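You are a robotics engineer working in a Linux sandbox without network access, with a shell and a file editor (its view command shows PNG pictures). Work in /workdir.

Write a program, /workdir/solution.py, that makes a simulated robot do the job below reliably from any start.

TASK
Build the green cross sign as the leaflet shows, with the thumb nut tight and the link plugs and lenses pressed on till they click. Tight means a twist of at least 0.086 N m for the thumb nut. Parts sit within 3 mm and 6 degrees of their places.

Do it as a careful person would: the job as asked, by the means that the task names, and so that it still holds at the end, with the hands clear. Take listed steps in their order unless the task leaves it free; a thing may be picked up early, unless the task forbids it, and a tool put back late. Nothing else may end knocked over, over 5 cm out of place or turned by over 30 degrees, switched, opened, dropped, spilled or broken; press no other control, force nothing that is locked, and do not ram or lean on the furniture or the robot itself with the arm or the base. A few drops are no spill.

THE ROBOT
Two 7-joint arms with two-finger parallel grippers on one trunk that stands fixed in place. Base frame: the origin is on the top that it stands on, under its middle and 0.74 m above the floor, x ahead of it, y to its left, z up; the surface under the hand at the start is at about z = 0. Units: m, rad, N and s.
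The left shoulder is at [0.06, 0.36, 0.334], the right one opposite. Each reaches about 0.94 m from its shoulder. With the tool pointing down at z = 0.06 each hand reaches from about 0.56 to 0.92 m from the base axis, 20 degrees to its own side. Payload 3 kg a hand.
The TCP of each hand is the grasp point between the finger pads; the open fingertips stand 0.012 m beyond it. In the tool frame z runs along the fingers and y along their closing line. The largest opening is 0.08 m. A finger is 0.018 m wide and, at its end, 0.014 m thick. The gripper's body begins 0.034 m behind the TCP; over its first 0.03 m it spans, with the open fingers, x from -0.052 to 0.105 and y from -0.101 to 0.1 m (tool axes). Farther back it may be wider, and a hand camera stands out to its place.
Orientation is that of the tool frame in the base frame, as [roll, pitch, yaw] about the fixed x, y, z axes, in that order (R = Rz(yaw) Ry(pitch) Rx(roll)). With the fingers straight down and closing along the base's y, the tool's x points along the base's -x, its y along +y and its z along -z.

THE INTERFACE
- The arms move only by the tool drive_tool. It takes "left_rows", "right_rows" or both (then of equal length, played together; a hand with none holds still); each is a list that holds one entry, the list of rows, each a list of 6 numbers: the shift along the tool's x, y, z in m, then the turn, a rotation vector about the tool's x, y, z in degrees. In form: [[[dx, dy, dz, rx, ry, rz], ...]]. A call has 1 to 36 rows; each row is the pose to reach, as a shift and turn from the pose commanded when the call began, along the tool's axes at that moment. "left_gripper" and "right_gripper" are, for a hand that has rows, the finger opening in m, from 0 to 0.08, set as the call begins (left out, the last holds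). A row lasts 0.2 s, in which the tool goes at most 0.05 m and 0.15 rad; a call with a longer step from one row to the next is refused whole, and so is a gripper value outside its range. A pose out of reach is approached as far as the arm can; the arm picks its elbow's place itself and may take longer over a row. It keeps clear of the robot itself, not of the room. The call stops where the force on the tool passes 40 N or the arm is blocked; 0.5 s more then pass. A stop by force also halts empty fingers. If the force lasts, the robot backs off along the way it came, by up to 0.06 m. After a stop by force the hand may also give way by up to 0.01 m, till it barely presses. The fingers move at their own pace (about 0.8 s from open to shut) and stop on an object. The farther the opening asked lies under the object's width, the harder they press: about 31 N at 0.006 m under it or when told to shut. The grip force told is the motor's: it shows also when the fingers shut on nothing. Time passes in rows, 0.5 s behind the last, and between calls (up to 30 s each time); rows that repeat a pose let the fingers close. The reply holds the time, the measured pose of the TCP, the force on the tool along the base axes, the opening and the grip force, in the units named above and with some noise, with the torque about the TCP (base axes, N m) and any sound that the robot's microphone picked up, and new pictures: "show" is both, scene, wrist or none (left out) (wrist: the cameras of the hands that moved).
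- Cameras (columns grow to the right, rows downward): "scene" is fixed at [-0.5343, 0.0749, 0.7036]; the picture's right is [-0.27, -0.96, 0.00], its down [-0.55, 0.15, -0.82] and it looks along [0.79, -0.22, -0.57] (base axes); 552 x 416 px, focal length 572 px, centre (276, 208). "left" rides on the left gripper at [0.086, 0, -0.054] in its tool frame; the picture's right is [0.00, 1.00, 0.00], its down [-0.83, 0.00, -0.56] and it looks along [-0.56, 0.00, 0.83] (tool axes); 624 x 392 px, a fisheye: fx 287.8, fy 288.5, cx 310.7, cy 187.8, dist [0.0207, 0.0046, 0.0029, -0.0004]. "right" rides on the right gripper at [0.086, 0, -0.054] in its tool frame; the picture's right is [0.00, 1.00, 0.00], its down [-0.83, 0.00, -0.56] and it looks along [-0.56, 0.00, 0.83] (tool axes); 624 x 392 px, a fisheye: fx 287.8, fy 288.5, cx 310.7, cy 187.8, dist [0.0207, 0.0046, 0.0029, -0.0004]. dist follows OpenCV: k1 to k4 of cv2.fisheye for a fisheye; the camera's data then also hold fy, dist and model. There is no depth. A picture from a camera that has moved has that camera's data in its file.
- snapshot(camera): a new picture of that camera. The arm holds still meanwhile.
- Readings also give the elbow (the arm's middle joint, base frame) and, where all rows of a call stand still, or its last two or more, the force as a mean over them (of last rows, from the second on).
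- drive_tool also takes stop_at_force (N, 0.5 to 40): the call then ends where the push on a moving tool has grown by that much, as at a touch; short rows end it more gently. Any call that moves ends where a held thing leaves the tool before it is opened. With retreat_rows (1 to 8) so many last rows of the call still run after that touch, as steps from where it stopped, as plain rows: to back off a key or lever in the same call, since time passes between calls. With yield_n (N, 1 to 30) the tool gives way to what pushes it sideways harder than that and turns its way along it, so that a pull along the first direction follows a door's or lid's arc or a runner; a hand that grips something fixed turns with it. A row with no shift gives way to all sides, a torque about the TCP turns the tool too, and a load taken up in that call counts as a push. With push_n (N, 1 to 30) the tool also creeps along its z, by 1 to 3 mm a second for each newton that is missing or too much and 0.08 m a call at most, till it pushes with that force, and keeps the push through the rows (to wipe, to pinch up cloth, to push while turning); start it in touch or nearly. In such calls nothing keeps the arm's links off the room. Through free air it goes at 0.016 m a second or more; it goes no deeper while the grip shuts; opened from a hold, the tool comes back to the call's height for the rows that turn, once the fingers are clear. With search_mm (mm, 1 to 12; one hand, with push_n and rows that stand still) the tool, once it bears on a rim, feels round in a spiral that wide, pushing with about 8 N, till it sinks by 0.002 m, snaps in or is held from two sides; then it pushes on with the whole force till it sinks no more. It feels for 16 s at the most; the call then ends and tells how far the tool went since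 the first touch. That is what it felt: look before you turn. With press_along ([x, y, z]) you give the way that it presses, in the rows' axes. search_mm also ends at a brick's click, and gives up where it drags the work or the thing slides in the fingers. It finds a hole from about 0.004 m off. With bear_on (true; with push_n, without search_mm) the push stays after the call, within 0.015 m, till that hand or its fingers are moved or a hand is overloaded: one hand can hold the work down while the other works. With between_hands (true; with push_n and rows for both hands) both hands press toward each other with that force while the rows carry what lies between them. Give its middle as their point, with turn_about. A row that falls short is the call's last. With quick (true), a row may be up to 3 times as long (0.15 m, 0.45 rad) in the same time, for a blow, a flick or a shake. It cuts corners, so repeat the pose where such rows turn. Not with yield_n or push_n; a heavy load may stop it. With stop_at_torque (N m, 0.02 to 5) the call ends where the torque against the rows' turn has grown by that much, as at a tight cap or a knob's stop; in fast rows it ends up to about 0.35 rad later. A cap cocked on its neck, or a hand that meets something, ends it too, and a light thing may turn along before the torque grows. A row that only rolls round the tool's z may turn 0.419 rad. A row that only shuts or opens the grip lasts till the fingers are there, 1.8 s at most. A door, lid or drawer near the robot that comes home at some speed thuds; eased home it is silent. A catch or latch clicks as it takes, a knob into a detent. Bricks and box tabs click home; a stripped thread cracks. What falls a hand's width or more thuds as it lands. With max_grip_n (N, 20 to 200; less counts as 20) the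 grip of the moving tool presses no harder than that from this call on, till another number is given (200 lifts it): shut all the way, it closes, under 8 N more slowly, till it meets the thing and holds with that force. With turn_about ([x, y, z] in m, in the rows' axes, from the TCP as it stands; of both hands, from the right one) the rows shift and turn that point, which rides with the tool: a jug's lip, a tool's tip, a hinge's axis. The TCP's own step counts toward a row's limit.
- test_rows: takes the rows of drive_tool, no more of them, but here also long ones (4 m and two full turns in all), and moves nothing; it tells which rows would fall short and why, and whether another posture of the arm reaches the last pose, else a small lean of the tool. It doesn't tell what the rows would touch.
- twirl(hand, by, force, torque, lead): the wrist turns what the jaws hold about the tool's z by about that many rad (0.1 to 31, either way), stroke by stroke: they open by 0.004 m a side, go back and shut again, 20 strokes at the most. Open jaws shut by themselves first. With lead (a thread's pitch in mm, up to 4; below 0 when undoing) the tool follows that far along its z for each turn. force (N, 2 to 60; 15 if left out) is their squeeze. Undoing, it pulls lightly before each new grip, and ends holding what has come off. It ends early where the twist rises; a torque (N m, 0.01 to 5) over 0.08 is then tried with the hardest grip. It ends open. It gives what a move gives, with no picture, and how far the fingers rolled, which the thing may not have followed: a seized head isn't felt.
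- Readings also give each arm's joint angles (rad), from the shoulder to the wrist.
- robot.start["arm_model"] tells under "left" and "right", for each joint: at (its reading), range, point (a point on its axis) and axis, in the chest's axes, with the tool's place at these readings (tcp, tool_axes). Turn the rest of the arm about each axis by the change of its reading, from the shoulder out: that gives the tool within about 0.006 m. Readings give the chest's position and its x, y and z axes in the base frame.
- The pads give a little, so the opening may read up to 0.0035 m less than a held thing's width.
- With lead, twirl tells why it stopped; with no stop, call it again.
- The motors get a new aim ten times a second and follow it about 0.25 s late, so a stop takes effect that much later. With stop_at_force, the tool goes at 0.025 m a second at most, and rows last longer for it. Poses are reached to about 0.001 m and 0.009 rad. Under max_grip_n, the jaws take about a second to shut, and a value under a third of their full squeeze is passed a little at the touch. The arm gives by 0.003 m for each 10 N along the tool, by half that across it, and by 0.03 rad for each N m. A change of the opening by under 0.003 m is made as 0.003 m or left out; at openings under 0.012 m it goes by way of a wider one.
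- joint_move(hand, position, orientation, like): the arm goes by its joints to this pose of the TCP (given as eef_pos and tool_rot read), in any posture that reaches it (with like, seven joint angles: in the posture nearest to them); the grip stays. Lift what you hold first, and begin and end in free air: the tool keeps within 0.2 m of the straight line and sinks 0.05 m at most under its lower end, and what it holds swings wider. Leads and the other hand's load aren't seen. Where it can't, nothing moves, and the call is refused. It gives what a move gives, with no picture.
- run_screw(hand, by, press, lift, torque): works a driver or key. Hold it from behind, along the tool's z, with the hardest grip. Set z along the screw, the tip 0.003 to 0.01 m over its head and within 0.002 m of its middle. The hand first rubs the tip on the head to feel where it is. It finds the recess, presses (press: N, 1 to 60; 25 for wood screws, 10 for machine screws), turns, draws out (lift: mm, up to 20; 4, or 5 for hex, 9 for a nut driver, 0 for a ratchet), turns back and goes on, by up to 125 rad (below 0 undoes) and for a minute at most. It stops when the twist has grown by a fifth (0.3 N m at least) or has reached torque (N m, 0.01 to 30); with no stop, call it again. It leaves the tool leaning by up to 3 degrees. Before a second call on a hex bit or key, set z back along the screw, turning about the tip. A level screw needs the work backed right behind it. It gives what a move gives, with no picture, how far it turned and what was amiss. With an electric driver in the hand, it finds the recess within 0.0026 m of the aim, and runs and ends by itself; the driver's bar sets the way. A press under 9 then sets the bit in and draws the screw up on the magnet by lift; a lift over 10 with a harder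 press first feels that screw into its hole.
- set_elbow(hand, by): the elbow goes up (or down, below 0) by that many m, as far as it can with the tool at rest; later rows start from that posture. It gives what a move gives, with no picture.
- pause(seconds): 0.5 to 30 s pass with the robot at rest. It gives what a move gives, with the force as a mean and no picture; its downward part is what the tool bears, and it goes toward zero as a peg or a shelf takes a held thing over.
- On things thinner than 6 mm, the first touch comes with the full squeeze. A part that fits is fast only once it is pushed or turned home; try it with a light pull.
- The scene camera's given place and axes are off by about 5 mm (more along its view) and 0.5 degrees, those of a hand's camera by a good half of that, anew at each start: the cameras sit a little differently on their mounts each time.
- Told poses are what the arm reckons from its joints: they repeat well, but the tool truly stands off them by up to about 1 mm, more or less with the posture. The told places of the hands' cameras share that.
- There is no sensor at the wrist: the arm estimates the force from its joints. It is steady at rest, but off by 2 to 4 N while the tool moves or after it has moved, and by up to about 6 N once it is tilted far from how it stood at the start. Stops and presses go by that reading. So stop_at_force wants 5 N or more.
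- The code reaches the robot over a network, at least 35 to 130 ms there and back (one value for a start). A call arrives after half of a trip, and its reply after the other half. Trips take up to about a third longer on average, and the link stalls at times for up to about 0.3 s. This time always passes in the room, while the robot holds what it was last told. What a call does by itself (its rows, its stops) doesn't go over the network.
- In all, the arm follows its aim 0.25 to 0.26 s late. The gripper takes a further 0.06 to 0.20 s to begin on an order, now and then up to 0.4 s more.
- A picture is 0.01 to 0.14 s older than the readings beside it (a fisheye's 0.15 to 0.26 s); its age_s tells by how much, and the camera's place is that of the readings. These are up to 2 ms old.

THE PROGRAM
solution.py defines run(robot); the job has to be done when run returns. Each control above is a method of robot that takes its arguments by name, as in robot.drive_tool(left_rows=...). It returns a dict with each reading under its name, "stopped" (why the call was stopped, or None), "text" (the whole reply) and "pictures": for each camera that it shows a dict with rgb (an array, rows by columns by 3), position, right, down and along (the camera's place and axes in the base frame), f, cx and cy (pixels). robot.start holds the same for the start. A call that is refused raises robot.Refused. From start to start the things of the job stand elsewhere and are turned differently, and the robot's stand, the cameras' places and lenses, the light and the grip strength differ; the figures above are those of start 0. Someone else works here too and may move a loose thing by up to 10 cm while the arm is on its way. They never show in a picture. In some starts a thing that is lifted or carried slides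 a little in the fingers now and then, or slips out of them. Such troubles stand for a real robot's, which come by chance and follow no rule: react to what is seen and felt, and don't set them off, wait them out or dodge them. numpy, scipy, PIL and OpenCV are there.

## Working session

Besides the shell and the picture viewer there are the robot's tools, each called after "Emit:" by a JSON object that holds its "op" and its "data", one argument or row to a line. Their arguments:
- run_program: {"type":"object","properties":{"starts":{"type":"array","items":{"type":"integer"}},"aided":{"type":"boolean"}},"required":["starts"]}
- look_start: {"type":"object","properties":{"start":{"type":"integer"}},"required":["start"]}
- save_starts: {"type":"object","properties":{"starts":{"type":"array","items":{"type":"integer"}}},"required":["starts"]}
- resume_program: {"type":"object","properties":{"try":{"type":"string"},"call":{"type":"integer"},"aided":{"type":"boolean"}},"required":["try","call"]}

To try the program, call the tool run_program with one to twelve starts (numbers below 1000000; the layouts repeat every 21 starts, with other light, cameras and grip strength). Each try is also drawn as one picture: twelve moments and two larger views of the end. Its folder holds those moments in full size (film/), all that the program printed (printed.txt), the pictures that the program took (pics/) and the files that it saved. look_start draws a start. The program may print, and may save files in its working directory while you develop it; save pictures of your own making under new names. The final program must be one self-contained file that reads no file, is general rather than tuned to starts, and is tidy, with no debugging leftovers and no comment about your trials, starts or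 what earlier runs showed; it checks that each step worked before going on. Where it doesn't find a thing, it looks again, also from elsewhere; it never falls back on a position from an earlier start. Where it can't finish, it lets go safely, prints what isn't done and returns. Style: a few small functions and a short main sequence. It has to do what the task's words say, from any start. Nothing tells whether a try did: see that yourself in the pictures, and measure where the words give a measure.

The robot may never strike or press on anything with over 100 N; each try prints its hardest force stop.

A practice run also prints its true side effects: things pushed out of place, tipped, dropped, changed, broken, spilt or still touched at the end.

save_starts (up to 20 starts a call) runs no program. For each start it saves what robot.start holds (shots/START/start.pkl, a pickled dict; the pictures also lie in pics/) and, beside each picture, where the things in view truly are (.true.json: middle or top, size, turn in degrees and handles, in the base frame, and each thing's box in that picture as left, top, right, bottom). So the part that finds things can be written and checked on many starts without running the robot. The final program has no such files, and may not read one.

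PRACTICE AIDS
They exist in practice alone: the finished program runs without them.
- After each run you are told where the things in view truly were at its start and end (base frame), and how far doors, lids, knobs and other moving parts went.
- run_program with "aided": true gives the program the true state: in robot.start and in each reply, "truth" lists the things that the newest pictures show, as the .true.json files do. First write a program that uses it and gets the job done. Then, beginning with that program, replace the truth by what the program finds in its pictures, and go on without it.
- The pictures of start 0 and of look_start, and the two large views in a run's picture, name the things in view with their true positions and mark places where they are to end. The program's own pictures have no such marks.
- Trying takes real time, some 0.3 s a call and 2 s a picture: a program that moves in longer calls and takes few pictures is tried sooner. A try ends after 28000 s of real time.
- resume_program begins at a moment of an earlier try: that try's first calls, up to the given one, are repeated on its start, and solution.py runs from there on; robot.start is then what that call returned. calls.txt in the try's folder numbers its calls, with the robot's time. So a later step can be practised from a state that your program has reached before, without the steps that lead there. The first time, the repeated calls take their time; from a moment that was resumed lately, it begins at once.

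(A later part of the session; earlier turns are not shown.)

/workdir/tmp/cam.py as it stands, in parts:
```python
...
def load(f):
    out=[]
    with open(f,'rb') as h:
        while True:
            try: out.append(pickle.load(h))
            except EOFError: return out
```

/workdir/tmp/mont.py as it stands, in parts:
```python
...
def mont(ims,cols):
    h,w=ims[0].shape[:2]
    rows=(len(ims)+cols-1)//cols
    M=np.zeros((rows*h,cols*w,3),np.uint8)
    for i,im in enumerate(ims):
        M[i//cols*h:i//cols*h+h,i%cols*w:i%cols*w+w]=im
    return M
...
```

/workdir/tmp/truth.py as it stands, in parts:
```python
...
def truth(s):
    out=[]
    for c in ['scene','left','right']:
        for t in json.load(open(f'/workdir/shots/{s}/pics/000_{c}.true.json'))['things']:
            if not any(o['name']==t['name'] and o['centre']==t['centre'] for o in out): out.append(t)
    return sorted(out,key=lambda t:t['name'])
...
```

```bash
cd /workdir && cat src/e_cell.py src/dev.py tmp/e_survey.py tmp/cam.py tmp/truth.py tmp/mont.py
```

```text
# ---------------------------------------------------------------- moving without touching anything

PARKING = {"left": shift(0.45, 0.37, 0.58) @ DOWN, "right": shift(0.36, -0.63, 0.55) @ turn("z", -0.7) @ DOWN}
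FENCE_BEHIND, FENCE_LEFT = -0.125, 0.535


class Cell:
    """Both arms, and all that is known of the things round them."""

    def __init__(self, robot):
        self.robot = robot
        self.arms = self.left, self.right = Arm(robot, "left"), Arm(robot, "right")
        self.fixtures = [(shift(0.3, 0, -0.5), (4, 4, 1))]
        self.parts = []

    def other(self, arm):
        return self.right if arm is self.left else self.left

    def gap_to_room(self, balls, spare=None):
        boxes = self.fixtures + [part.box for part in self.parts if part is not spare]
        return np.min([gap_to_box(balls, box) for box in boxes], 0)

    def robot_balls(self, arm, other_posture=None):
        """What stands still while this arm moves: the mast, its own foot and the other arm."""
        other = self.other(arm)
        links = other.balls(other.posture if other_posture is None else other_posture)
        return np.vstack([MAST, arm.shapes[0], *[link[0] for link in links]])

    def slack(self, arm, postures, hand=None, other_posture=None, hand_margin=None):
        """For each posture, how much more room the arm has than it needs."""
        links = arm.balls(postures, hand)
        upper, lower = np.concatenate(links[3:5], 1), np.concatenate(links[5:], 1)
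        moving, shoulder = np.concatenate([upper, lower], 1), np.concatenate(links[1:3], 1)
        folded = norm(lower[:, :, None, :3] - shoulder[:, None, :, :3]) - lower[:, :, None, 3] - shoulder[:, None, :, 3]
        gaps = [gap_to_balls(moving, self.robot_balls(arm, other_posture)) - 5 * MM, folded.min(2) - 5 * MM,
                self.gap_to_room(np.concatenate(links[3:7], 1)) - 15 * MM,
                moving[..., 0] - moving[..., 3] - FENCE_BEHIND, FENCE_LEFT - moving[..., 1] - moving[..., 3]]
        if hand_margin is not None:
            gaps.append(self.gap_to_room(links[7]) - hand_margin)
        return np.min([gap.min(1) for gap in gaps], 0)

    def posture_for(self, arm, poses, hand=None, other_posture=None, near=None):
        """The best posture at the last of the poses from which the arm can follow all of them, and its cost."""
        near = arm.posture if near is None else near
        postures = np.vstack([near, arm.seeds(poses[0])])
        costs = np.zeros(len(postures))
        for pose in poses:
            postures, reached = arm.solve(pose, postures)
            to_limit = np.minimum(postures - arm.limits[:, 0], arm.limits[:, 1] - postures).min(1)
            keep = reached & (to_limit > 0.05)
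            if not keep.any():
                return None, np.inf
            postures, costs, to_limit = postures[keep], costs[keep], to_limit[keep]
            slack = self.slack(arm, postures, hand, other_posture)
            agility = np.linalg.svd(arm.jacobian(postures)[1], compute_uv=False)[:, -1]
            strain = [(0.2 - to_limit) / 0.1, (0.015 - slack) / 0.01, (0.09 - agility) / 0.02]
            costs = np.maximum(costs, np.clip(strain, 0, None).sum(0) + 0.5 * abs(postures[:, 2]))
            keep = (slack > 0) & (agility > 0.03)
            if not keep.any():
                return None, np.inf
            postures, costs = postures[keep], costs[keep]
        costs += 0.2 * abs(postures - near).max(1)
        return postures[costs.argmin()], costs.min()

    def route(self, arm, goal):
        """The postures by way of which the arm gets to the goal through free air."""
        ends = np.array([arm.posture, goal])
        tools = arm.jacobian(ends)[0]
        needed = min(self.slack(arm, ends, hand_margin=0.025).min() - 2 * MM, 3 * MM)
        raised = [arm.solve(shift(z=rise) @ tool, end[None])[0][0]
                  for rise in (0.08, 0.22) for end, tool in zip(ends, tools)]
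        dice = np.random.default_rng(0)
        mixes = dice.dirichlet([0.4] * 4, 150) @ raised + dice.normal(0, 0.4, (150, 7)) * dice.random((150, 1))
        nodes = np.vstack([ends, np.clip(np.vstack([raised, mixes]), *(arm.limits + [0.06, -0.06]).T)])
        nodes = nodes[self.slack(arm, nodes, hand_margin=0.025) > needed]
        lengths, checked = cdist(nodes, nodes, "chebyshev") + 0.2 * cdist(nodes, nodes) + 0.6, set()
        for _ in range(600):
            before, path = dijkstra(lengths, indices=0, return_predecessors=True)[1], [1]
            if before[1] < 0:
                break
            while path[0]:
                path.insert(0, before[path[0]])
            unchecked = [leg for leg in zip(path, path[1:]) if leg not in checked]
            if not unchecked:
                return nodes[path[1:]]
            for a, b in unchecked:
                between = np.linspace(nodes[a], nodes[b], int(norm(nodes[a] - nodes[b]) / 0.06) + 3)
                checked.add((a, b))
                if self.slack(arm, between, hand_margin=0.025).min() < needed:
                    lengths[a, b] = lengths[b, a] = 0
        raise Setback(f"the {arm.side} arm finds no free way")

    def travel(self, arm, pose, posture=None):
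        """Takes the hand to the pose through free air."""
        if posture is None:
            posture = self.posture_for(arm, [pose])[0]
        if posture is None:
            raise Setback(f"the {arm.side} arm cannot reach {pose[:3, 3].round(2)}")
        stops = list(self.route(arm, posture))
        while stops:
            try:
                arm.swing(arm.jacobian(stops[0])[0][0] if len(stops) > 1 else pose, stops[0])
                stops.pop(0)
            except self.robot.Refused as refusal:
                if abs(stops[0] - arm.posture).max() < 0.2:
                    raise Setback(f"the {arm.side} arm cannot go on: {refusal}") from refusal
                stops.insert(0, (arm.posture + stops[0]) / 2)

    def park(self, arm):
        if norm(step_between(arm.aim, PARKING[arm.side])) > 0.02:
            self.travel(arm, PARKING[arm.side])


import pickle, time, io
LOG = open('log.txt', 'w')
def log(*a):
    print(*[np.round(x, 4).tolist() if isinstance(x, (np.ndarray, float)) else x for x in a], file=LOG, flush=True)
class Spy:
    def __init__(s, robot): s.r = robot; s.n = 0; s.start = robot.start; s.Refused = robot.Refused; s.last = dict(robot.start); s.pics = open('pics.pkl', 'wb')
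    def __getattr__(s, name):
        def f(**kw):
            s.n += 1
            side = kw.get('hand') or kw.get('camera') or ('left' if 'left_rows' in kw else 'right')
            short = {k: (np.round(v[0][-1], 4).tolist() + [len(v[0])] if k.endswith('rows') else np.round(v, 3).tolist() if not isinstance(v, str) else v) for k, v in kw.items()}
            try: r = getattr(s.r, name)(**kw)
            except s.Refused as e:
                log('#', s.n, name, short, 'REFUSED', e); raise
            s.last.update(r)
            extra = ' | '.join(l for l in r['text'].split('\n') if not l.startswith(('left_', 'right_', 'chest', 'clock', 'taken', 'left joints', 'right joints')))
            if 'clock' in r and side != 'scene': log('#', s.n, r['clock'], name, short, '->', r[side + '_eef_pos'], 'F', r[side + '_ft_force'], 'M', r[side + '_moment'], 'w', r[side + '_width'], r[side + '_grasp_force'], 'q', r[side + '_joint angles'], r['stopped'], extra)
            else: log('#', s.n, name, short, extra)
            for c, p in r.get('pictures', {}).items():
                pickle.dump(dict(n=s.n, cam=c, pic=p, truth=r.get('truth'), state={k: v for k, v in s.last.items() if k not in ('pictures', 'text', 'truth')}), s.pics); s.pics.flush()
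            return r
        return f
def run(robot):
    robot=Spy(robot); cell=Cell(robot)
    L,R=cell.arms
    def view(a,x,y,z,h,t):
        cell.park(cell.other(a)); t0=time.process_time()
        cell.travel(a,shift(x,y,z)@turn('z',h*DEG)@turn('y',t*DEG)@DOWN); log('cpu',time.process_time()-t0); a.drive([a.aim]); robot.snapshot(camera=a.side)
    for a in (L,R): a.move(shift(z=max(0,0.36-a.pose[2,3]))@a.pose)
    cell.fixtures.append((shift(.75,0,.13),(.9,2,.28)))
    view(R,.66,-.3,.33,0,15)
    view(R,.42,-.52,.33,-15,15)
    view(R,.28,-.56,.33,-130,15)
    view(R,.42,-.15,.33,35,15)
    view(R,.2,-.06,.33,110,15)
    f=cell.fixtures.pop()
    view(R,.3,-.18,.15,120,0)
    view(R,.35,-.22,.15,-50,0)
    view(R,.35,-.22,.33,-50,0)
    cell.fixtures.append(f)
    view(L,.5,.2,.33,-30,15)
    view(L,.27,.1,.33,-170,15)
    view(L,.25,-.17,.33,-140,15)
    cell.fixtures.pop()
    view(L,.33,-.2,.15,-150,0)
    view(L,.35,-.18,.15,20,0)
import numpy as np,cv2,pickle,sys
sys.path.insert(0,'/workdir/tmp')
from mont import mont
def proj(pic,P):
    d=np.asarray(P,float)-pic['position']
    x,y,z=d@pic['right'],d@pic['down'],d@pic['along']
    if 'dist' not in pic: return np.stack([pic['cx']+pic['f']*x/z,pic['cy']+pic['f']*y/z],-1)
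    r=np.hypot(x,y)+1e-12; th=np.arctan2(r,z); k=pic['dist']; t2=th*th
    td=th*(1+t2*(k[0]+t2*(k[1]+t2*(k[2]+t2*k[3]))))
    return np.stack([pic['cx']+pic['f']*td*x/r,pic['cy']+pic['fy']*td*y/r],-1)
def ortho(pic,c,z,half,res,yaw=0,grid=0):
    n=int(round(2*half/res)); u=(np.arange(n)-(n-1)/2)*res
    U,V=np.meshgrid(u,-u); a=np.radians(yaw)
    P=np.stack([c[0]+U*np.cos(a)-V*np.sin(a),c[1]+U*np.sin(a)+V*np.cos(a),np.full_like(U,z)],-1)
    m=proj(pic,P).astype(np.float32)
    im=cv2.remap(np.ascontiguousarray(pic['rgb'][...,::-1]),m[...,0],m[...,1],cv2.INTER_CUBIC)
    if grid:
        for i in np.arange(-int(half/grid),int(half/grid)+1):
            for j in np.arange(-int(half/grid),int(half/grid)+1):
                cv2.circle(im,(int(round((n-1)/2+i*grid/res)),int(round((n-1)/2+j*grid/res))),1,(255,0,255) if i or j else (255,255,0),-1)
    return im
def load(f):
    out=[]
    with open(f,'rb') as h:
        while True:
            try: out.append(pickle.load(h))
            except EOFError: return out
import json
def truth(s):
    out=[]
    for c in ['scene','left','right']:
        for t in json.load(open(f'/workdir/shots/{s}/pics/000_{c}.true.json'))['things']:
            if not any(o['name']==t['name'] and o['centre']==t['centre'] for o in out): out.append(t)
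    return sorted(out,key=lambda t:t['name'])
if __name__=='__main__':
    import numpy as np,cv2
    from mont import mont
    ims=[]
    for s in range(20):
        T=truth(s)
        im=np.full((500,500,3),255,np.uint8)
        P=lambda p:(int((0.4-p[1])*500),int((0.9-p[0])*500))
        for b in (0.36,-0.36): cv2.circle(im,P((0.06,b)),45,(128,128,128),1)
        cv2.circle(im,P((0,0)),4,(0,0,0),1)
        for t in T:
            c=np.array(t['centre'][:2]);a=np.radians(t['yaw']);sx,sy=t['size'][:2]
            R=np.array([[np.cos(a),-np.sin(a)],[np.sin(a),np.cos(a)]])
            pts=[P(c+R@np.array([i*sx/2,j*sy/2])) for i,j in[(1,1),(1,-1),(-1,-1),(-1,1)]]
            col={'link plug':(0,0,255),'long lens':(0,160,0),'square lens':(0,160,0),'thumb nut':(0,160,200),'light module':(200,100,0)}.get(t['name'],(0,0,0))
            cv2.polylines(im,[np.array(pts)],True,col,1)
        cv2.putText(im,str(s),(5,25),0,0.9,(0,0,0),2);cv2.rectangle(im,(0,0),(499,499),(0,0,0))
        ims.append(im)
        print(s,len(T),[(t['centre'],t['yaw'],t['tilt']) for t in T if t['name'] in('link plug','sign leaflet')], set(t['name'] for t in T)-{'link plug','long lens','square lens','thumb nut','light module','driver block','sign leaflet'},[(t['name'],t['centre'],t['tilt']) for t in T if t['name']!='link plug' and (t['tilt']!=0 or t['foot_top_z'][0]>0.001)])
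    cv2.imwrite('tmp/layouts.png',mont(ims,5))
import pickle,numpy as np,cv2,sys
def mont(ims,cols):
    h,w=ims[0].shape[:2]
    rows=(len(ims)+cols-1)//cols
    M=np.zeros((rows*h,cols*w,3),np.uint8)
    for i,im in enumerate(ims):
        M[i//cols*h:i//cols*h+h,i%cols*w:i%cols*w+w]=im
    return M
if __name__=='__main__':
  for cam in ['scene','left','right']:
    for k,rng in enumerate([range(0,9),range(9,20)]):
        ims=[]
        for s in rng:
            d=pickle.load(open(f'shots/{s}/start.pkl','rb'))
            im=d['pictures'][cam]['rgb'][...,::-1].copy()
            cv2.putText(im,str(s),(5,25),0,0.9,(0,255,255),2)
            ims.append(im)
        cv2.imwrite(f'tmp/m_{cam}{k}.png',mont(ims,3))
```

```bash
cd /workdir && cat tmp/fit0.py; python3 -c "
import sys; sys.path.insert(0,'tmp')
from truth import truth
for t in truth(0): print(t)
"
```

```text
from cam import *
from scipy.spatial.transform import Rotation as Rot
from scipy.optimize import least_squares
from scipy.ndimage import map_coordinates, gaussian_filter
def Rz(a): return Rot.from_euler('z',a).as_matrix()
def rect(cx,cy,sx,sy,z): return [[cx+i*sx/2,cy+j*sy/2,z] for i,j in((1,1),(1,-1),(-1,-1),(-1,1))]
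def ring(cx,cy,d,z,n=16): return [[cx+d/2*np.cos(a),cy+d/2*np.sin(a),z] for a in np.arange(n)*2*np.pi/n]
def corrected(pic,c):
    R=np.stack([pic['right'],pic['down'],pic['along']],1); R=Rot.from_matrix(R).as_matrix()
    R2=R@Rot.from_rotvec(c[3:6]).as_matrix()
    return dict(pic,position=pic['position']+R@c[:3],right=R2[:,0],down=R2[:,1],along=R2[:,2])
def outline(pic,V,gap=4):
    d=V-pic['position']; a=d.mean(0); a/=np.linalg.norm(a); u=np.cross(a,[.3,.5,.81]);u/=np.linalg.norm(u); v=np.cross(a,u)
    q=np.stack([d@u,d@v],1)/(d@a)[:,None]
    h=cv2.convexHull((q*1000).astype(np.float32),returnPoints=False).ravel()
    px=proj(pic,V); I=[];J=[];S=[]
    for i,j in zip(h,np.roll(h,-1)):
        n=max(1,int(np.linalg.norm(px[i]-px[j])/gap))
        I+=[i]*n;J+=[j]*n;S+=list((np.arange(n)+.5)/n)
    I,J,S=np.array(I),np.array(J),np.array(S)[:,None]
    P=V[I]*(1-S)+V[J]*S; p=proj(pic,P); t=proj(pic,P+(V[J]-V[I])*1e-3)-p; t/=np.linalg.norm(t,axis=1)[:,None]+1e-15
    n=np.stack([t[:,1],-t[:,0]],1); n*=np.sign(((p-proj(pic,P+(V.mean(0)-P)*1e-3))*n).sum(1))[:,None]
    return I,J,S,p,n
def search(ch,p,n,R,thr=4):
    s=np.arange(-R-1,R+1.01,0.5); q=p[:,None]+n[:,None]*s[None,:,None]
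    pr=map_coordinates(ch,[q[...,1],q[...,0]],order=1,cval=np.nan)
    g=pr[:,:-2]-pr[:,2:]; s=s[1:-1]; ok=np.isfinite(g).all(1); g=np.nan_to_num(g)
    k=np.argmax(g*np.exp(-0.5*(s/R)**2),1); ok&=(k>0)&(k<len(s)-1); k=np.clip(k,1,len(s)-2); r=np.arange(len(p))
    a,b,c=g[r,k-1],g[r,k],g[r,k+1]; off=s[k]+0.5*np.clip(0.5*(a-c)/np.minimum(a-2*b+c,-1e-9),-1,1)
    return p+n*off[:,None], ok&(b>thr)
def fit(scene,x0,sig,radii,verbose=True):
    x=np.array(x0,float); cache={}
    for R in radii:
        obs=[]
        for k,(pic,solids) in enumerate(scene(x)):
            for m,(V,w) in enumerate(solids):
                if (k,w) not in cache: cache[k,w]=gaussian_filter(pic['rgb']@np.array(w,float),0.8)
                I,J,S,p,n=outline(pic,V); q,ok=search(cache[k,w],p,n,R); obs.append((k,m,I[ok],J[ok],S[ok],q[ok],n[ok]))
        def res(x):
            sc=scene(x); out=[]
            for k,m,I,J,S,q,n in obs:
                V=sc[k][1][m][0]; out.append(((proj(sc[k][0],V[I]*(1-S)+V[J]*S)-q)*n).sum(1))
            return np.concatenate(out)
        r=res(x); Jm=np.stack([(res(x+np.eye(len(x))[i]*1e-6)-r)/1e-6 for i in range(len(x))],1); dx=np.zeros(len(x))
        for it in range(10):
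            e=r+Jm@dx; w=1/(1+(e/max(0.4,R/4))**2)**2
            A=Jm.T@(Jm*w[:,None])+np.diag(1/np.array(sig)**2); dx=-np.linalg.solve(A,Jm.T@(w*r)+(x-x0)/np.array(sig)**2)
        x=x+dx
        if verbose: print(R,len(r),'med',np.median(abs(e)).round(3),'inl',(abs(e)<0.7).mean().round(2))
    return x,np.sqrt(np.diag(np.linalg.inv(A)))
def draw(pic,solids,k=2):
    im=cv2.resize(pic['rgb'][...,::-1],None,fx=k,fy=k,interpolation=cv2.INTER_CUBIC)
    for V,w in solids:
        for p in outline(pic,V,3)[3]: cv2.circle(im,tuple(np.round(((p+.5)*k-.5)*16).astype(int).tolist()),10,(255,0,255),-1,cv2.LINE_AA,4)
    return im
DARK=(-.33,-.33,-.33)
{'name': 'driver block', 'centre': [0.141, -0.142, 0.006], 'size': [0.04, 0.04, 0.012], 'yaw': 80.0, 'tilt': 0, 'foot_top_z': [0.0, 0.012], 'box': [284, 302, 310, 325]}
{'name': 'light module', 'centre': [0.107, -0.244, 0.006], 'size': [0.07, 0.026, 0.012], 'yaw': -65.0, 'tilt': 0, 'foot_top_z': [0.0, 0.012], 'box': [340, 300, 380, 332]}
{'name': 'light module', 'centre': [0.295, 0.095, 0.006], 'size': [0.07, 0.026, 0.012], 'yaw': 48.0, 'tilt': 0, 'foot_top_z': [0.0, 0.012], 'box': [129, 268, 169, 293]}
{'name': 'light module', 'centre': [0.207, 0.0, 0.006], 'size': [0.07, 0.026, 0.012], 'yaw': 128.0, 'tilt': 0, 'foot_top_z': [0.0, 0.012], 'box': [189, 288, 216, 320]}
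{'name': 'light module', 'centre': [0.155, 0.189, 0.006], 'size': [0.07, 0.026, 0.012], 'yaw': 154.0, 'tilt': 0, 'foot_top_z': [0.0, 0.012], 'box': [79, 328, 115, 368]}
{'name': 'link plug', 'centre': [0.258, -0.042, 0.006], 'size': [0.037, 0.012, 0.019], 'yaw': -135.0, 'tilt': 90, 'foot_top_z': [0.0, 0.012]}
{'name': 'link plug', 'centre': [0.193, -0.062, 0.006], 'size': [0.037, 0.012, 0.019], 'yaw': -3.0, 'tilt': 90, 'foot_top_z': [0.0, 0.012], 'box': [242, 292, 252, 311]}
{'name': 'link plug', 'centre': [0.314, 0.17, 0.006], 'size': [0.037, 0.012, 0.019], 'yaw': 136.0, 'tilt': 90, 'foot_top_z': [0.0, 0.012], 'box': [96, 272, 116, 289]}
{'name': 'link plug', 'centre': [0.282, 0.005, 0.006], 'size': [0.037, 0.012, 0.019], 'yaw': -51.0, 'tilt': 90, 'foot_top_z': [0.0, 0.012], 'box': [189, 269, 209, 286]}
{'name': 'long lens', 'centre': [0.434, -0.349, 0.021], 'size': [0.084, 0.054, 0.042], 'yaw': 48.0, 'tilt': 0, 'foot_top_z': [0.0, 0.042], 'box': [325, 180, 371, 217]}
{'name': 'long lens', 'centre': [0.573, -0.344, 0.021], 'size': [0.084, 0.054, 0.042], 'yaw': 46.0, 'tilt': 0, 'foot_top_z': [0.0, 0.042], 'box': [304, 151, 346, 184]}
{'name': 'long lens', 'centre': [0.552, -0.22, 0.021], 'size': [0.084, 0.054, 0.042], 'yaw': 31.0, 'tilt': 0, 'foot_top_z': [0.0, 0.042], 'box': [256, 162, 299, 195]}
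{'name': 'long lens', 'centre': [0.726, -0.233, 0.021], 'size': [0.084, 0.054, 0.042], 'yaw': -141.0, 'tilt': 0, 'foot_top_z': [0.0, 0.042], 'box': [247, 129, 283, 160]}
{'name': 'sign leaflet', 'centre': [0.565, 0.005, 0.133], 'size': [0.42, 0.193, 0.265], 'yaw': -44.0, 'tilt': 0, 'foot_top_z': [0.0, 0.265], 'box': [67, 83, 262, 264]}
{'name': 'square lens', 'centre': [0.329, -0.402, 0.021], 'size': [0.054, 0.054, 0.042], 'yaw': -121.0, 'tilt': 0, 'foot_top_z': [0.0, 0.042], 'box': [375, 205, 406, 239]}
{'name': 'thumb nut', 'centre': [0.049, -0.1, 0.007], 'size': [0.016, 0.016, 0.014], 'yaw': 84.0, 'tilt': 0, 'foot_top_z': [0.0, 0.014], 'box': [283, 352, 294, 366]}
```

View /workdir/start0/pics/000_scene.png

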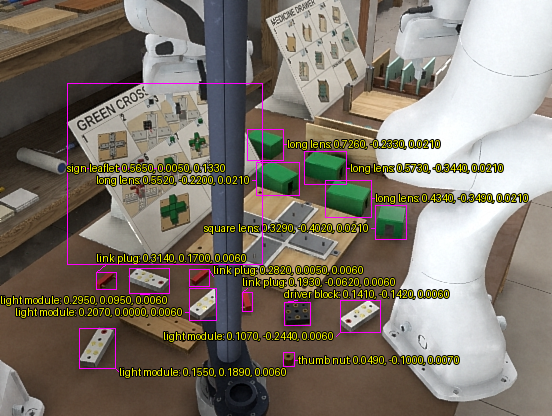

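View /workdir/tmp/layouts.png

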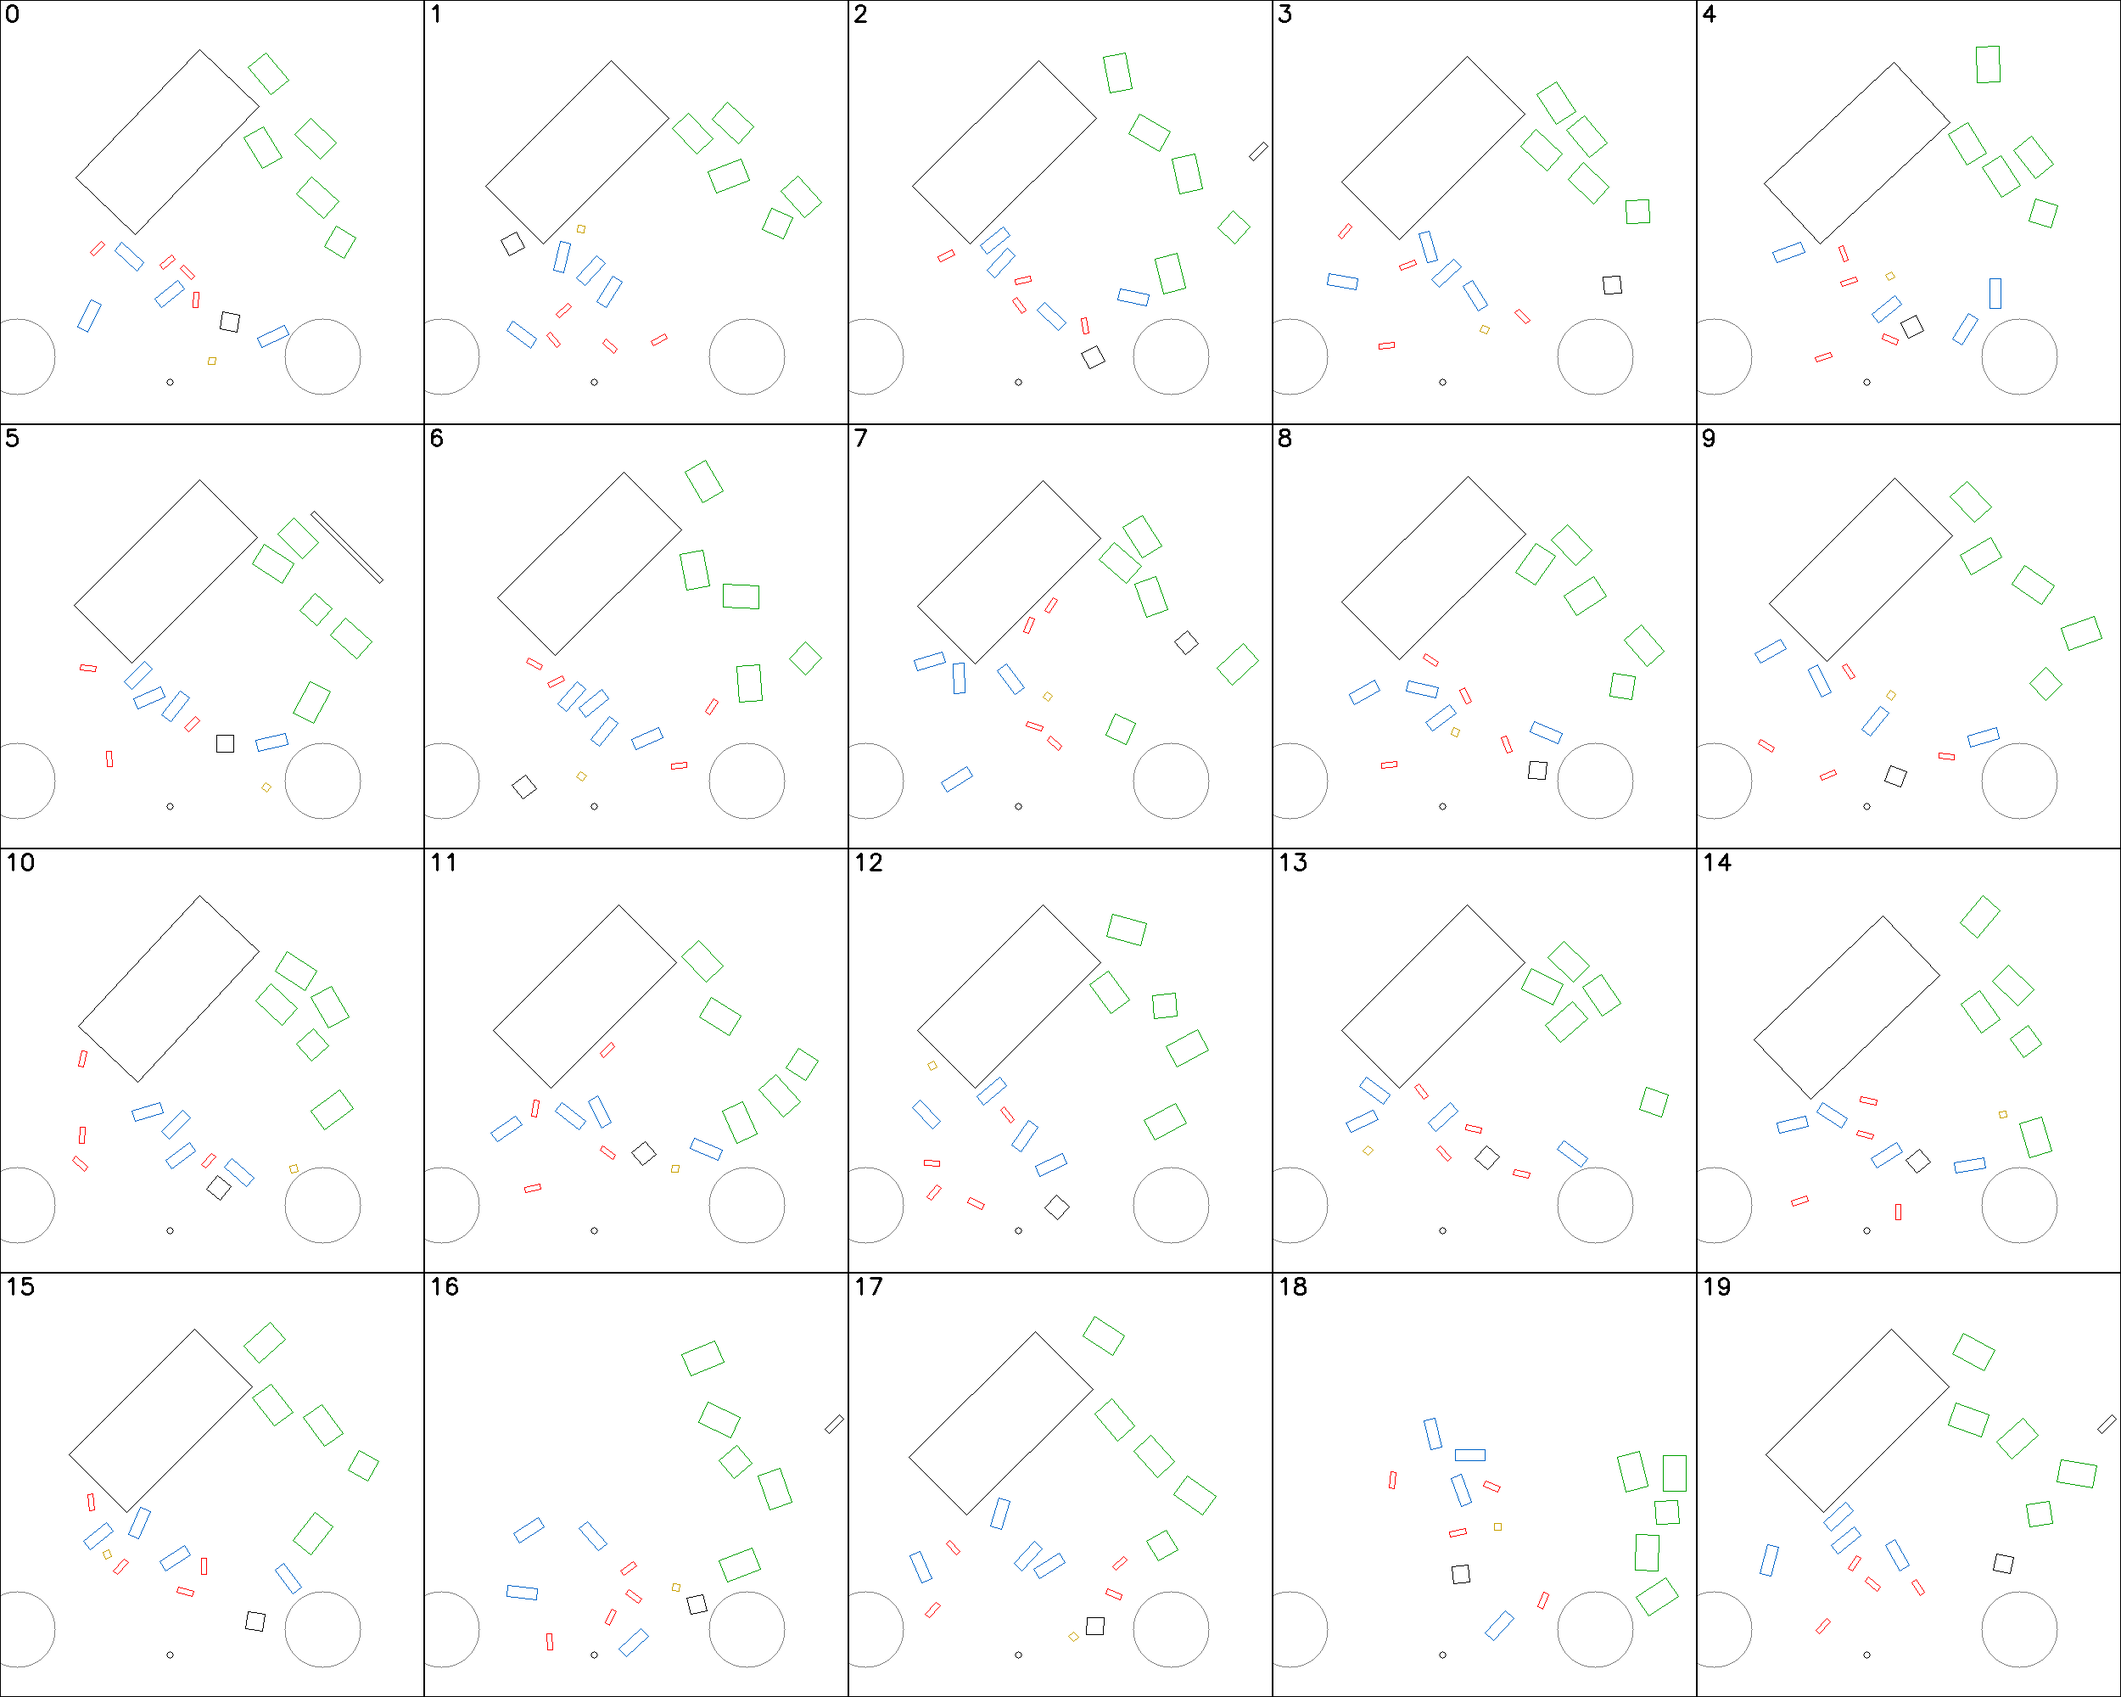

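```bash
cd /workdir && cut -c1-420 runs/010_start5/log.txt | tail -30; ls runs/010_start5 runs/004_start7 runs/004_start7/pics runs/003_start0/pics
```

```text
# 3 4.3 joint_move {'hand': 'left', 'position': [0.45, 0.37, 0.58], 'orientation': [3.142, 0.0, 3.142], 'like': [-0.033, -0.462, 0.005, 1.898, 0.002, 1.706, -0.028]} -> [0.4493, 0.3705, 0.58] F [1.1, 0.6, -0.4] M [-0.11, 0.13, -0.1] w 0.08 0.1 q [-0.031, -0.464, 0.002, 1.901, 0.005, 1.705, -0.03] None 
# 4 6.5 joint_move {'hand': 'right', 'position': [0.66, -0.3, 0.33], 'orientation': [3.142, -0.262, 3.142], 'like': [0.102, 0.337, -0.012, 1.579, 0.027, 1.487, 0.084]} -> [0.6596, -0.2993, 0.3296] F [0.0, 1.2, 0.5] M [-0.02, -0.05, 0.13] w 0.08 0.1 q [0.077, 0.335, 0.019, 1.581, 0.019, 1.485, 0.094] None 
cpu 0.1099
# 5 7.2 drive_tool {'right_rows': [-0.0, 0.0, 0.0, 0.0, 0.0, 0.0, 1]} -> [0.6595, -0.2997, 0.3298] F [0.1, 1.1, 0.4] M [-0.02, -0.04, 0.12] w 0.08 0.0 q [0.077, 0.335, 0.019, 1.583, 0.019, 1.485, 0.093] None 
# 6 snapshot {'camera': 'right'} 
# 7 9.4 joint_move {'hand': 'right', 'position': [0.42, -0.52, 0.33], 'orientation': [3.142, -0.262, 2.88], 'like': [-0.35, -0.303, -0.047, 2.363, -0.05, 1.342, -0.114]} -> [0.42, -0.521, 0.3298] F [0.1, 2.2, 0.2] M [0.11, 0.04, 0.0] w 0.08 0.0 q [-0.333, -0.304, -0.065, 2.363, -0.054, 1.342, -0.113] None 
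cpu 0.1232
# 8 10.2 drive_tool {'right_rows': [0.0, -0.0, 0.0, -0.0, -0.0, -0.0, 1]} -> [0.4199, -0.52, 0.3297] F [0.1, 2.3, 0.7] M [0.05, 0.05, 0.04] w 0.08 0.0 q [-0.333, -0.304, -0.063, 2.363, -0.054, 1.342, -0.112] None 
# 9 snapshot {'camera': 'right'} 
# 10 12.6 joint_move {'hand': 'right', 'position': [0.28, -0.56, 0.33], 'orientation': [3.142, -0.262, 0.873], 'like': [-1.358, -0.861, 0.407, 2.749, 0.559, 1.362, 1.008]} -> [0.2797, -0.5602, 0.3299] F [0.1, 1.2, -0.4] M [-0.01, -0.01, 0.08] w 0.08 0.1 q [-1.314, -0.848, 0.37, 2.754, 0.532, 1.344, 1.035] None 
cpu 0.118
# 11 13.4 drive_tool {'right_rows': [-0.0, 0.0, 0.0, 0.0, -0.0, -0.0, 1]} -> [0.2798, -0.5602, 0.3299] F [0.0, 1.4, -0.2] M [-0.03, 0.0, 0.06] w 0.08 0.2 q [-1.312, -0.846, 0.37, 2.752, 0.531, 1.344, 1.031] None 
# 12 snapshot {'camera': 'right'} 
# 13 17.1 joint_move {'hand': 'right', 'position': [0.42, -0.15, 0.33], 'orientation': [3.142, -0.262, -2.531], 'like': [0.474, -0.232, 0.059, 2.292, -0.008, 1.342, -0.079]} -> [0.4199, -0.1499, 0.33] F [0.7, 1.6, 1.1] M [0.0, 0.0, -0.08] w 0.08 0.0 q [0.454, -0.234, 0.079, 2.293, -0.007, 1.342, -0.077] None 
cpu 0.1116
# 14 17.9 drive_tool {'right_rows': [0.0, 0.0, 0.0, -0.0, 0.0, 0.0, 1]} -> [0.4199, -0.1502, 0.3301] F [0.6, 1.5, 1.3] M [0.02, 0.0, -0.08] w 0.08 0.0 q [0.454, -0.236, 0.079, 2.295, -0.007, 1.34, -0.075] None 
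# 15 snapshot {'camera': 'right'} 
# 16 20.0 joint_move {'hand': 'right', 'position': [0.2, -0.06, 0.33], 'orientation': [3.142, -0.262, -1.222], 'like': [1.231, -0.552, -0.005, 2.586, -0.175, 1.314, -0.631]} -> [0.1997, -0.0598, 0.33] F [0.8, 1.4, 0.8] M [0.04, 0.13, -0.09] w 0.08 0.1 q [1.201, -0.552, 0.024, 2.587, -0.161, 1.311, -0.644] None 
cpu 0.1115
# 17 20.7 drive_tool {'right_rows': [0.0, 0.0, 0.0, 0.0, -0.0, 0.0, 1]} -> [0.2001, -0.0598, 0.3299] F [0.9, 1.4, 0.8] M [0.04, 0.13, -0.09] w 0.08 0.0 q [1.199, -0.552, 0.024, 2.587, -0.159, 1.312, -0.642] None 
# 18 snapshot {'camera': 'right'} 
# 19 joint_move {'hand': 'right', 'position': [0.3, -0.18, 0.15], 'orientation': [3.142, 0.0, -1.047], 'like': [1.646, -0.87, -1.291, 2.937, -1.14, 0.942, -0.692]} REFUSED it found no way there; nothing moved
# 20 22.6 joint_move {'hand': 'right', 'position': [0.317, -0.144, 0.273], 'orientation': [-3.076, -0.174, -1.229], 'like': [1.422, -0.711, -0.633, 2.762, -0.65, 1.127, -0.667]} -> [0.3175, -0.1439, 0.2731] F [-0.3, 1.2, 0.6] M [-0.2, 0.04, -0.05] w 0.08 0.1 q [1.374, -0.689, -0.588, 2.766, -0.616, 1.105, -0.695] None 
# 21 joint_move {'hand': 'right', 'position': [0.3, -0.18, 0.15], 'orientation': [3.142, 0.0, -1.047], 'like': [1.646, -0.87, -1.291, 2.937, -1.14, 0.942, -0.692]} REFUSED it found no way there; nothing moved
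# 22 23.9 joint_move {'hand': 'right', 'position': [0.328, -0.172, 0.216], 'orientation': [-3.099, -0.105, -1.158], 'like': [1.51, -0.779, -0.939, 2.852, -0.878, 1.023, -0.694]} -> [0.3271, -0.1716, 0.2156] F [0.7, 1.3, 1.1] M [-0.02, 0.11, 0.01] w 0.08 0.1 q [1.463, -0.742, -0.892, 2.862, -0.841, 0.984, -0.716] None 
# 23 joint_move {'hand': 'right', 'position': [0.3, -0.18, 0.15], 'orientation': [3.142, 0.0, -1.047], 'like': [1.646, -0.87, -1.291, 2.937, -1.14, 0.942, -0.692]} REFUSED it found no way there; nothing moved
# 24 25.0 joint_move {'hand': 'right', 'position': [0.319, -0.179, 0.184], 'orientation': [-3.115, -0.058, -1.109], 'like': [1.554, -0.806, -1.091, 2.9, -0.991, 0.963, -0.704]} -> [0.3184, -0.1787, 0.1839] F [0.8, 0.6, 0.8] M [-0.01, 0.02, -0.01] w 0.08 0.2 q [1.529, -0.78, -1.066, 2.906, -0.963, 0.935, -0.723] None 
# 25 joint_move {'hand': 'right', 'position': [0.3, -0.18, 0.15], 'orientation': [3.142, 0.0, -1.047], 'like': [1.646, -0.87, -1.291, 2.937, -1.14, 0.942, -0.692]} REFUSED it found no way there; nothing moved
# 26 25.9 joint_move {'hand': 'right', 'position': [0.311, -0.18, 0.168], 'orientation': [-3.127, -0.029, -1.08], 'like': [1.587, -0.825, -1.178, 2.922, -1.052, 0.938, -0.708]} -> [0.3103, -0.1795, 0.1674] F [1.2, 1.6, -0.5] M [-0.09, 0.17, 0.02] w 0.08 0.1 q [1.553, -0.771, -1.14, 2.93, -1.012, 0.887, -0.735] None 
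# 27 joint_move {'hand': 'right', 'position': [0.3, -0.18, 0.15], 'orientation': [3.142, 0.0, -1.047], 'like': [1.646, -0.87, -1.291, 2.937, -1.14, 0.942, -0.692]} REFUSED it found no way there; nothing moved
runs/003_start0/pics:
000_left.json
000_left.png
000_right.json
000_right.png
000_scene.json
000_scene.png
004_right.json
004_right.png
006_right.json
006_right.png
008_right.json
008_right.png
010_right.json
010_right.png
013_right.json
013_right.png
015_right.json
015_right.png
017_right.json
017_right.png
019_right.json
019_right.png
022_right.json
022_right.png
024_right.json
024_right.png
025_scene.json
025_scene.png

runs/004_start7:
calls.txt
film
film.png
pics
pics.pkl
printed.txt
solution.py

runs/004_start7/pics:
000_left.json
000_left.png
000_right.json
000_right.png
000_scene.json
000_scene.png
007_right.json
007_right.png
012_right.json
012_right.png
017_right.json
017_right.png
022_right.json
022_right.png
026_right.json
026_right.png
031_right.json
031_right.png
036_right.json
036_right.png
041_right.json
041_right.png
045_right.json
045_right.png
050_right.json
050_right.png
062_left.json
062_left.png

runs/010_start5:
calls.txt
film
film.png
log.txt
pics
pics.pkl
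printed.txt
solution.py
```

```bash
cd /workdir && python3 -c "
import sys,glob,cv2; sys.path.insert(0,'tmp')
from mont import mont
f=sorted(glob.glob('runs/004_start7/pics/0*_right.png'))[1:]+sorted(glob.glob('runs/010_start5/pics/0*_right.png'))[1:]
cv2.imwrite('tmp/a.png',mont([cv2.imread(x) for x in f],3))
import pickle
d=pickle.load(open('shots/0/start.pkl','rb')); print(d['arm_model']['right'])
"
```

```text
{'at': [-0.41766, -0.41836, -0.00105, 2.59635, -0.00175, 0.96395, -0.41958], 'range': [[-2.86234, 2.86234], [-1.72788, 1.72788], [-2.86234, 2.86234], [0.10472, 3.03687], [-2.86234, 2.86234], [-0.57596, 3.12414], [-3.64774, 2.07694]], 'point': [[0.06, -0.36, 0.0], [0.06, -0.36, 0.0], [-0.0573, -0.3079, 0.2888], [0.0115, -0.3386, 0.3223], [0.3427, -0.4858, 0.1709], [0.3427, -0.4858, 0.1709], [0.423, -0.5216, 0.0639]], 'axis': [[0.0, 0.0, 1.0], [0.4056, 0.914, 0.0], [-0.3714, 0.1648, 0.9138], [0.4064, 0.9137, 0.0004], [0.7504, -0.3336, -0.5706], [0.4056, 0.9141, -0.001], [-0.0008, -0.0007, -1.0]], 'slides': [False, False, False, False, False, False, False], 'tcp': [0.423, -0.5217, -0.0361], 'tool_axes': [[-1.0, -0.002, 0.0008], [-0.002, 1.0, -0.0007], [-0.0008, -0.0007, -1.0]]}
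```

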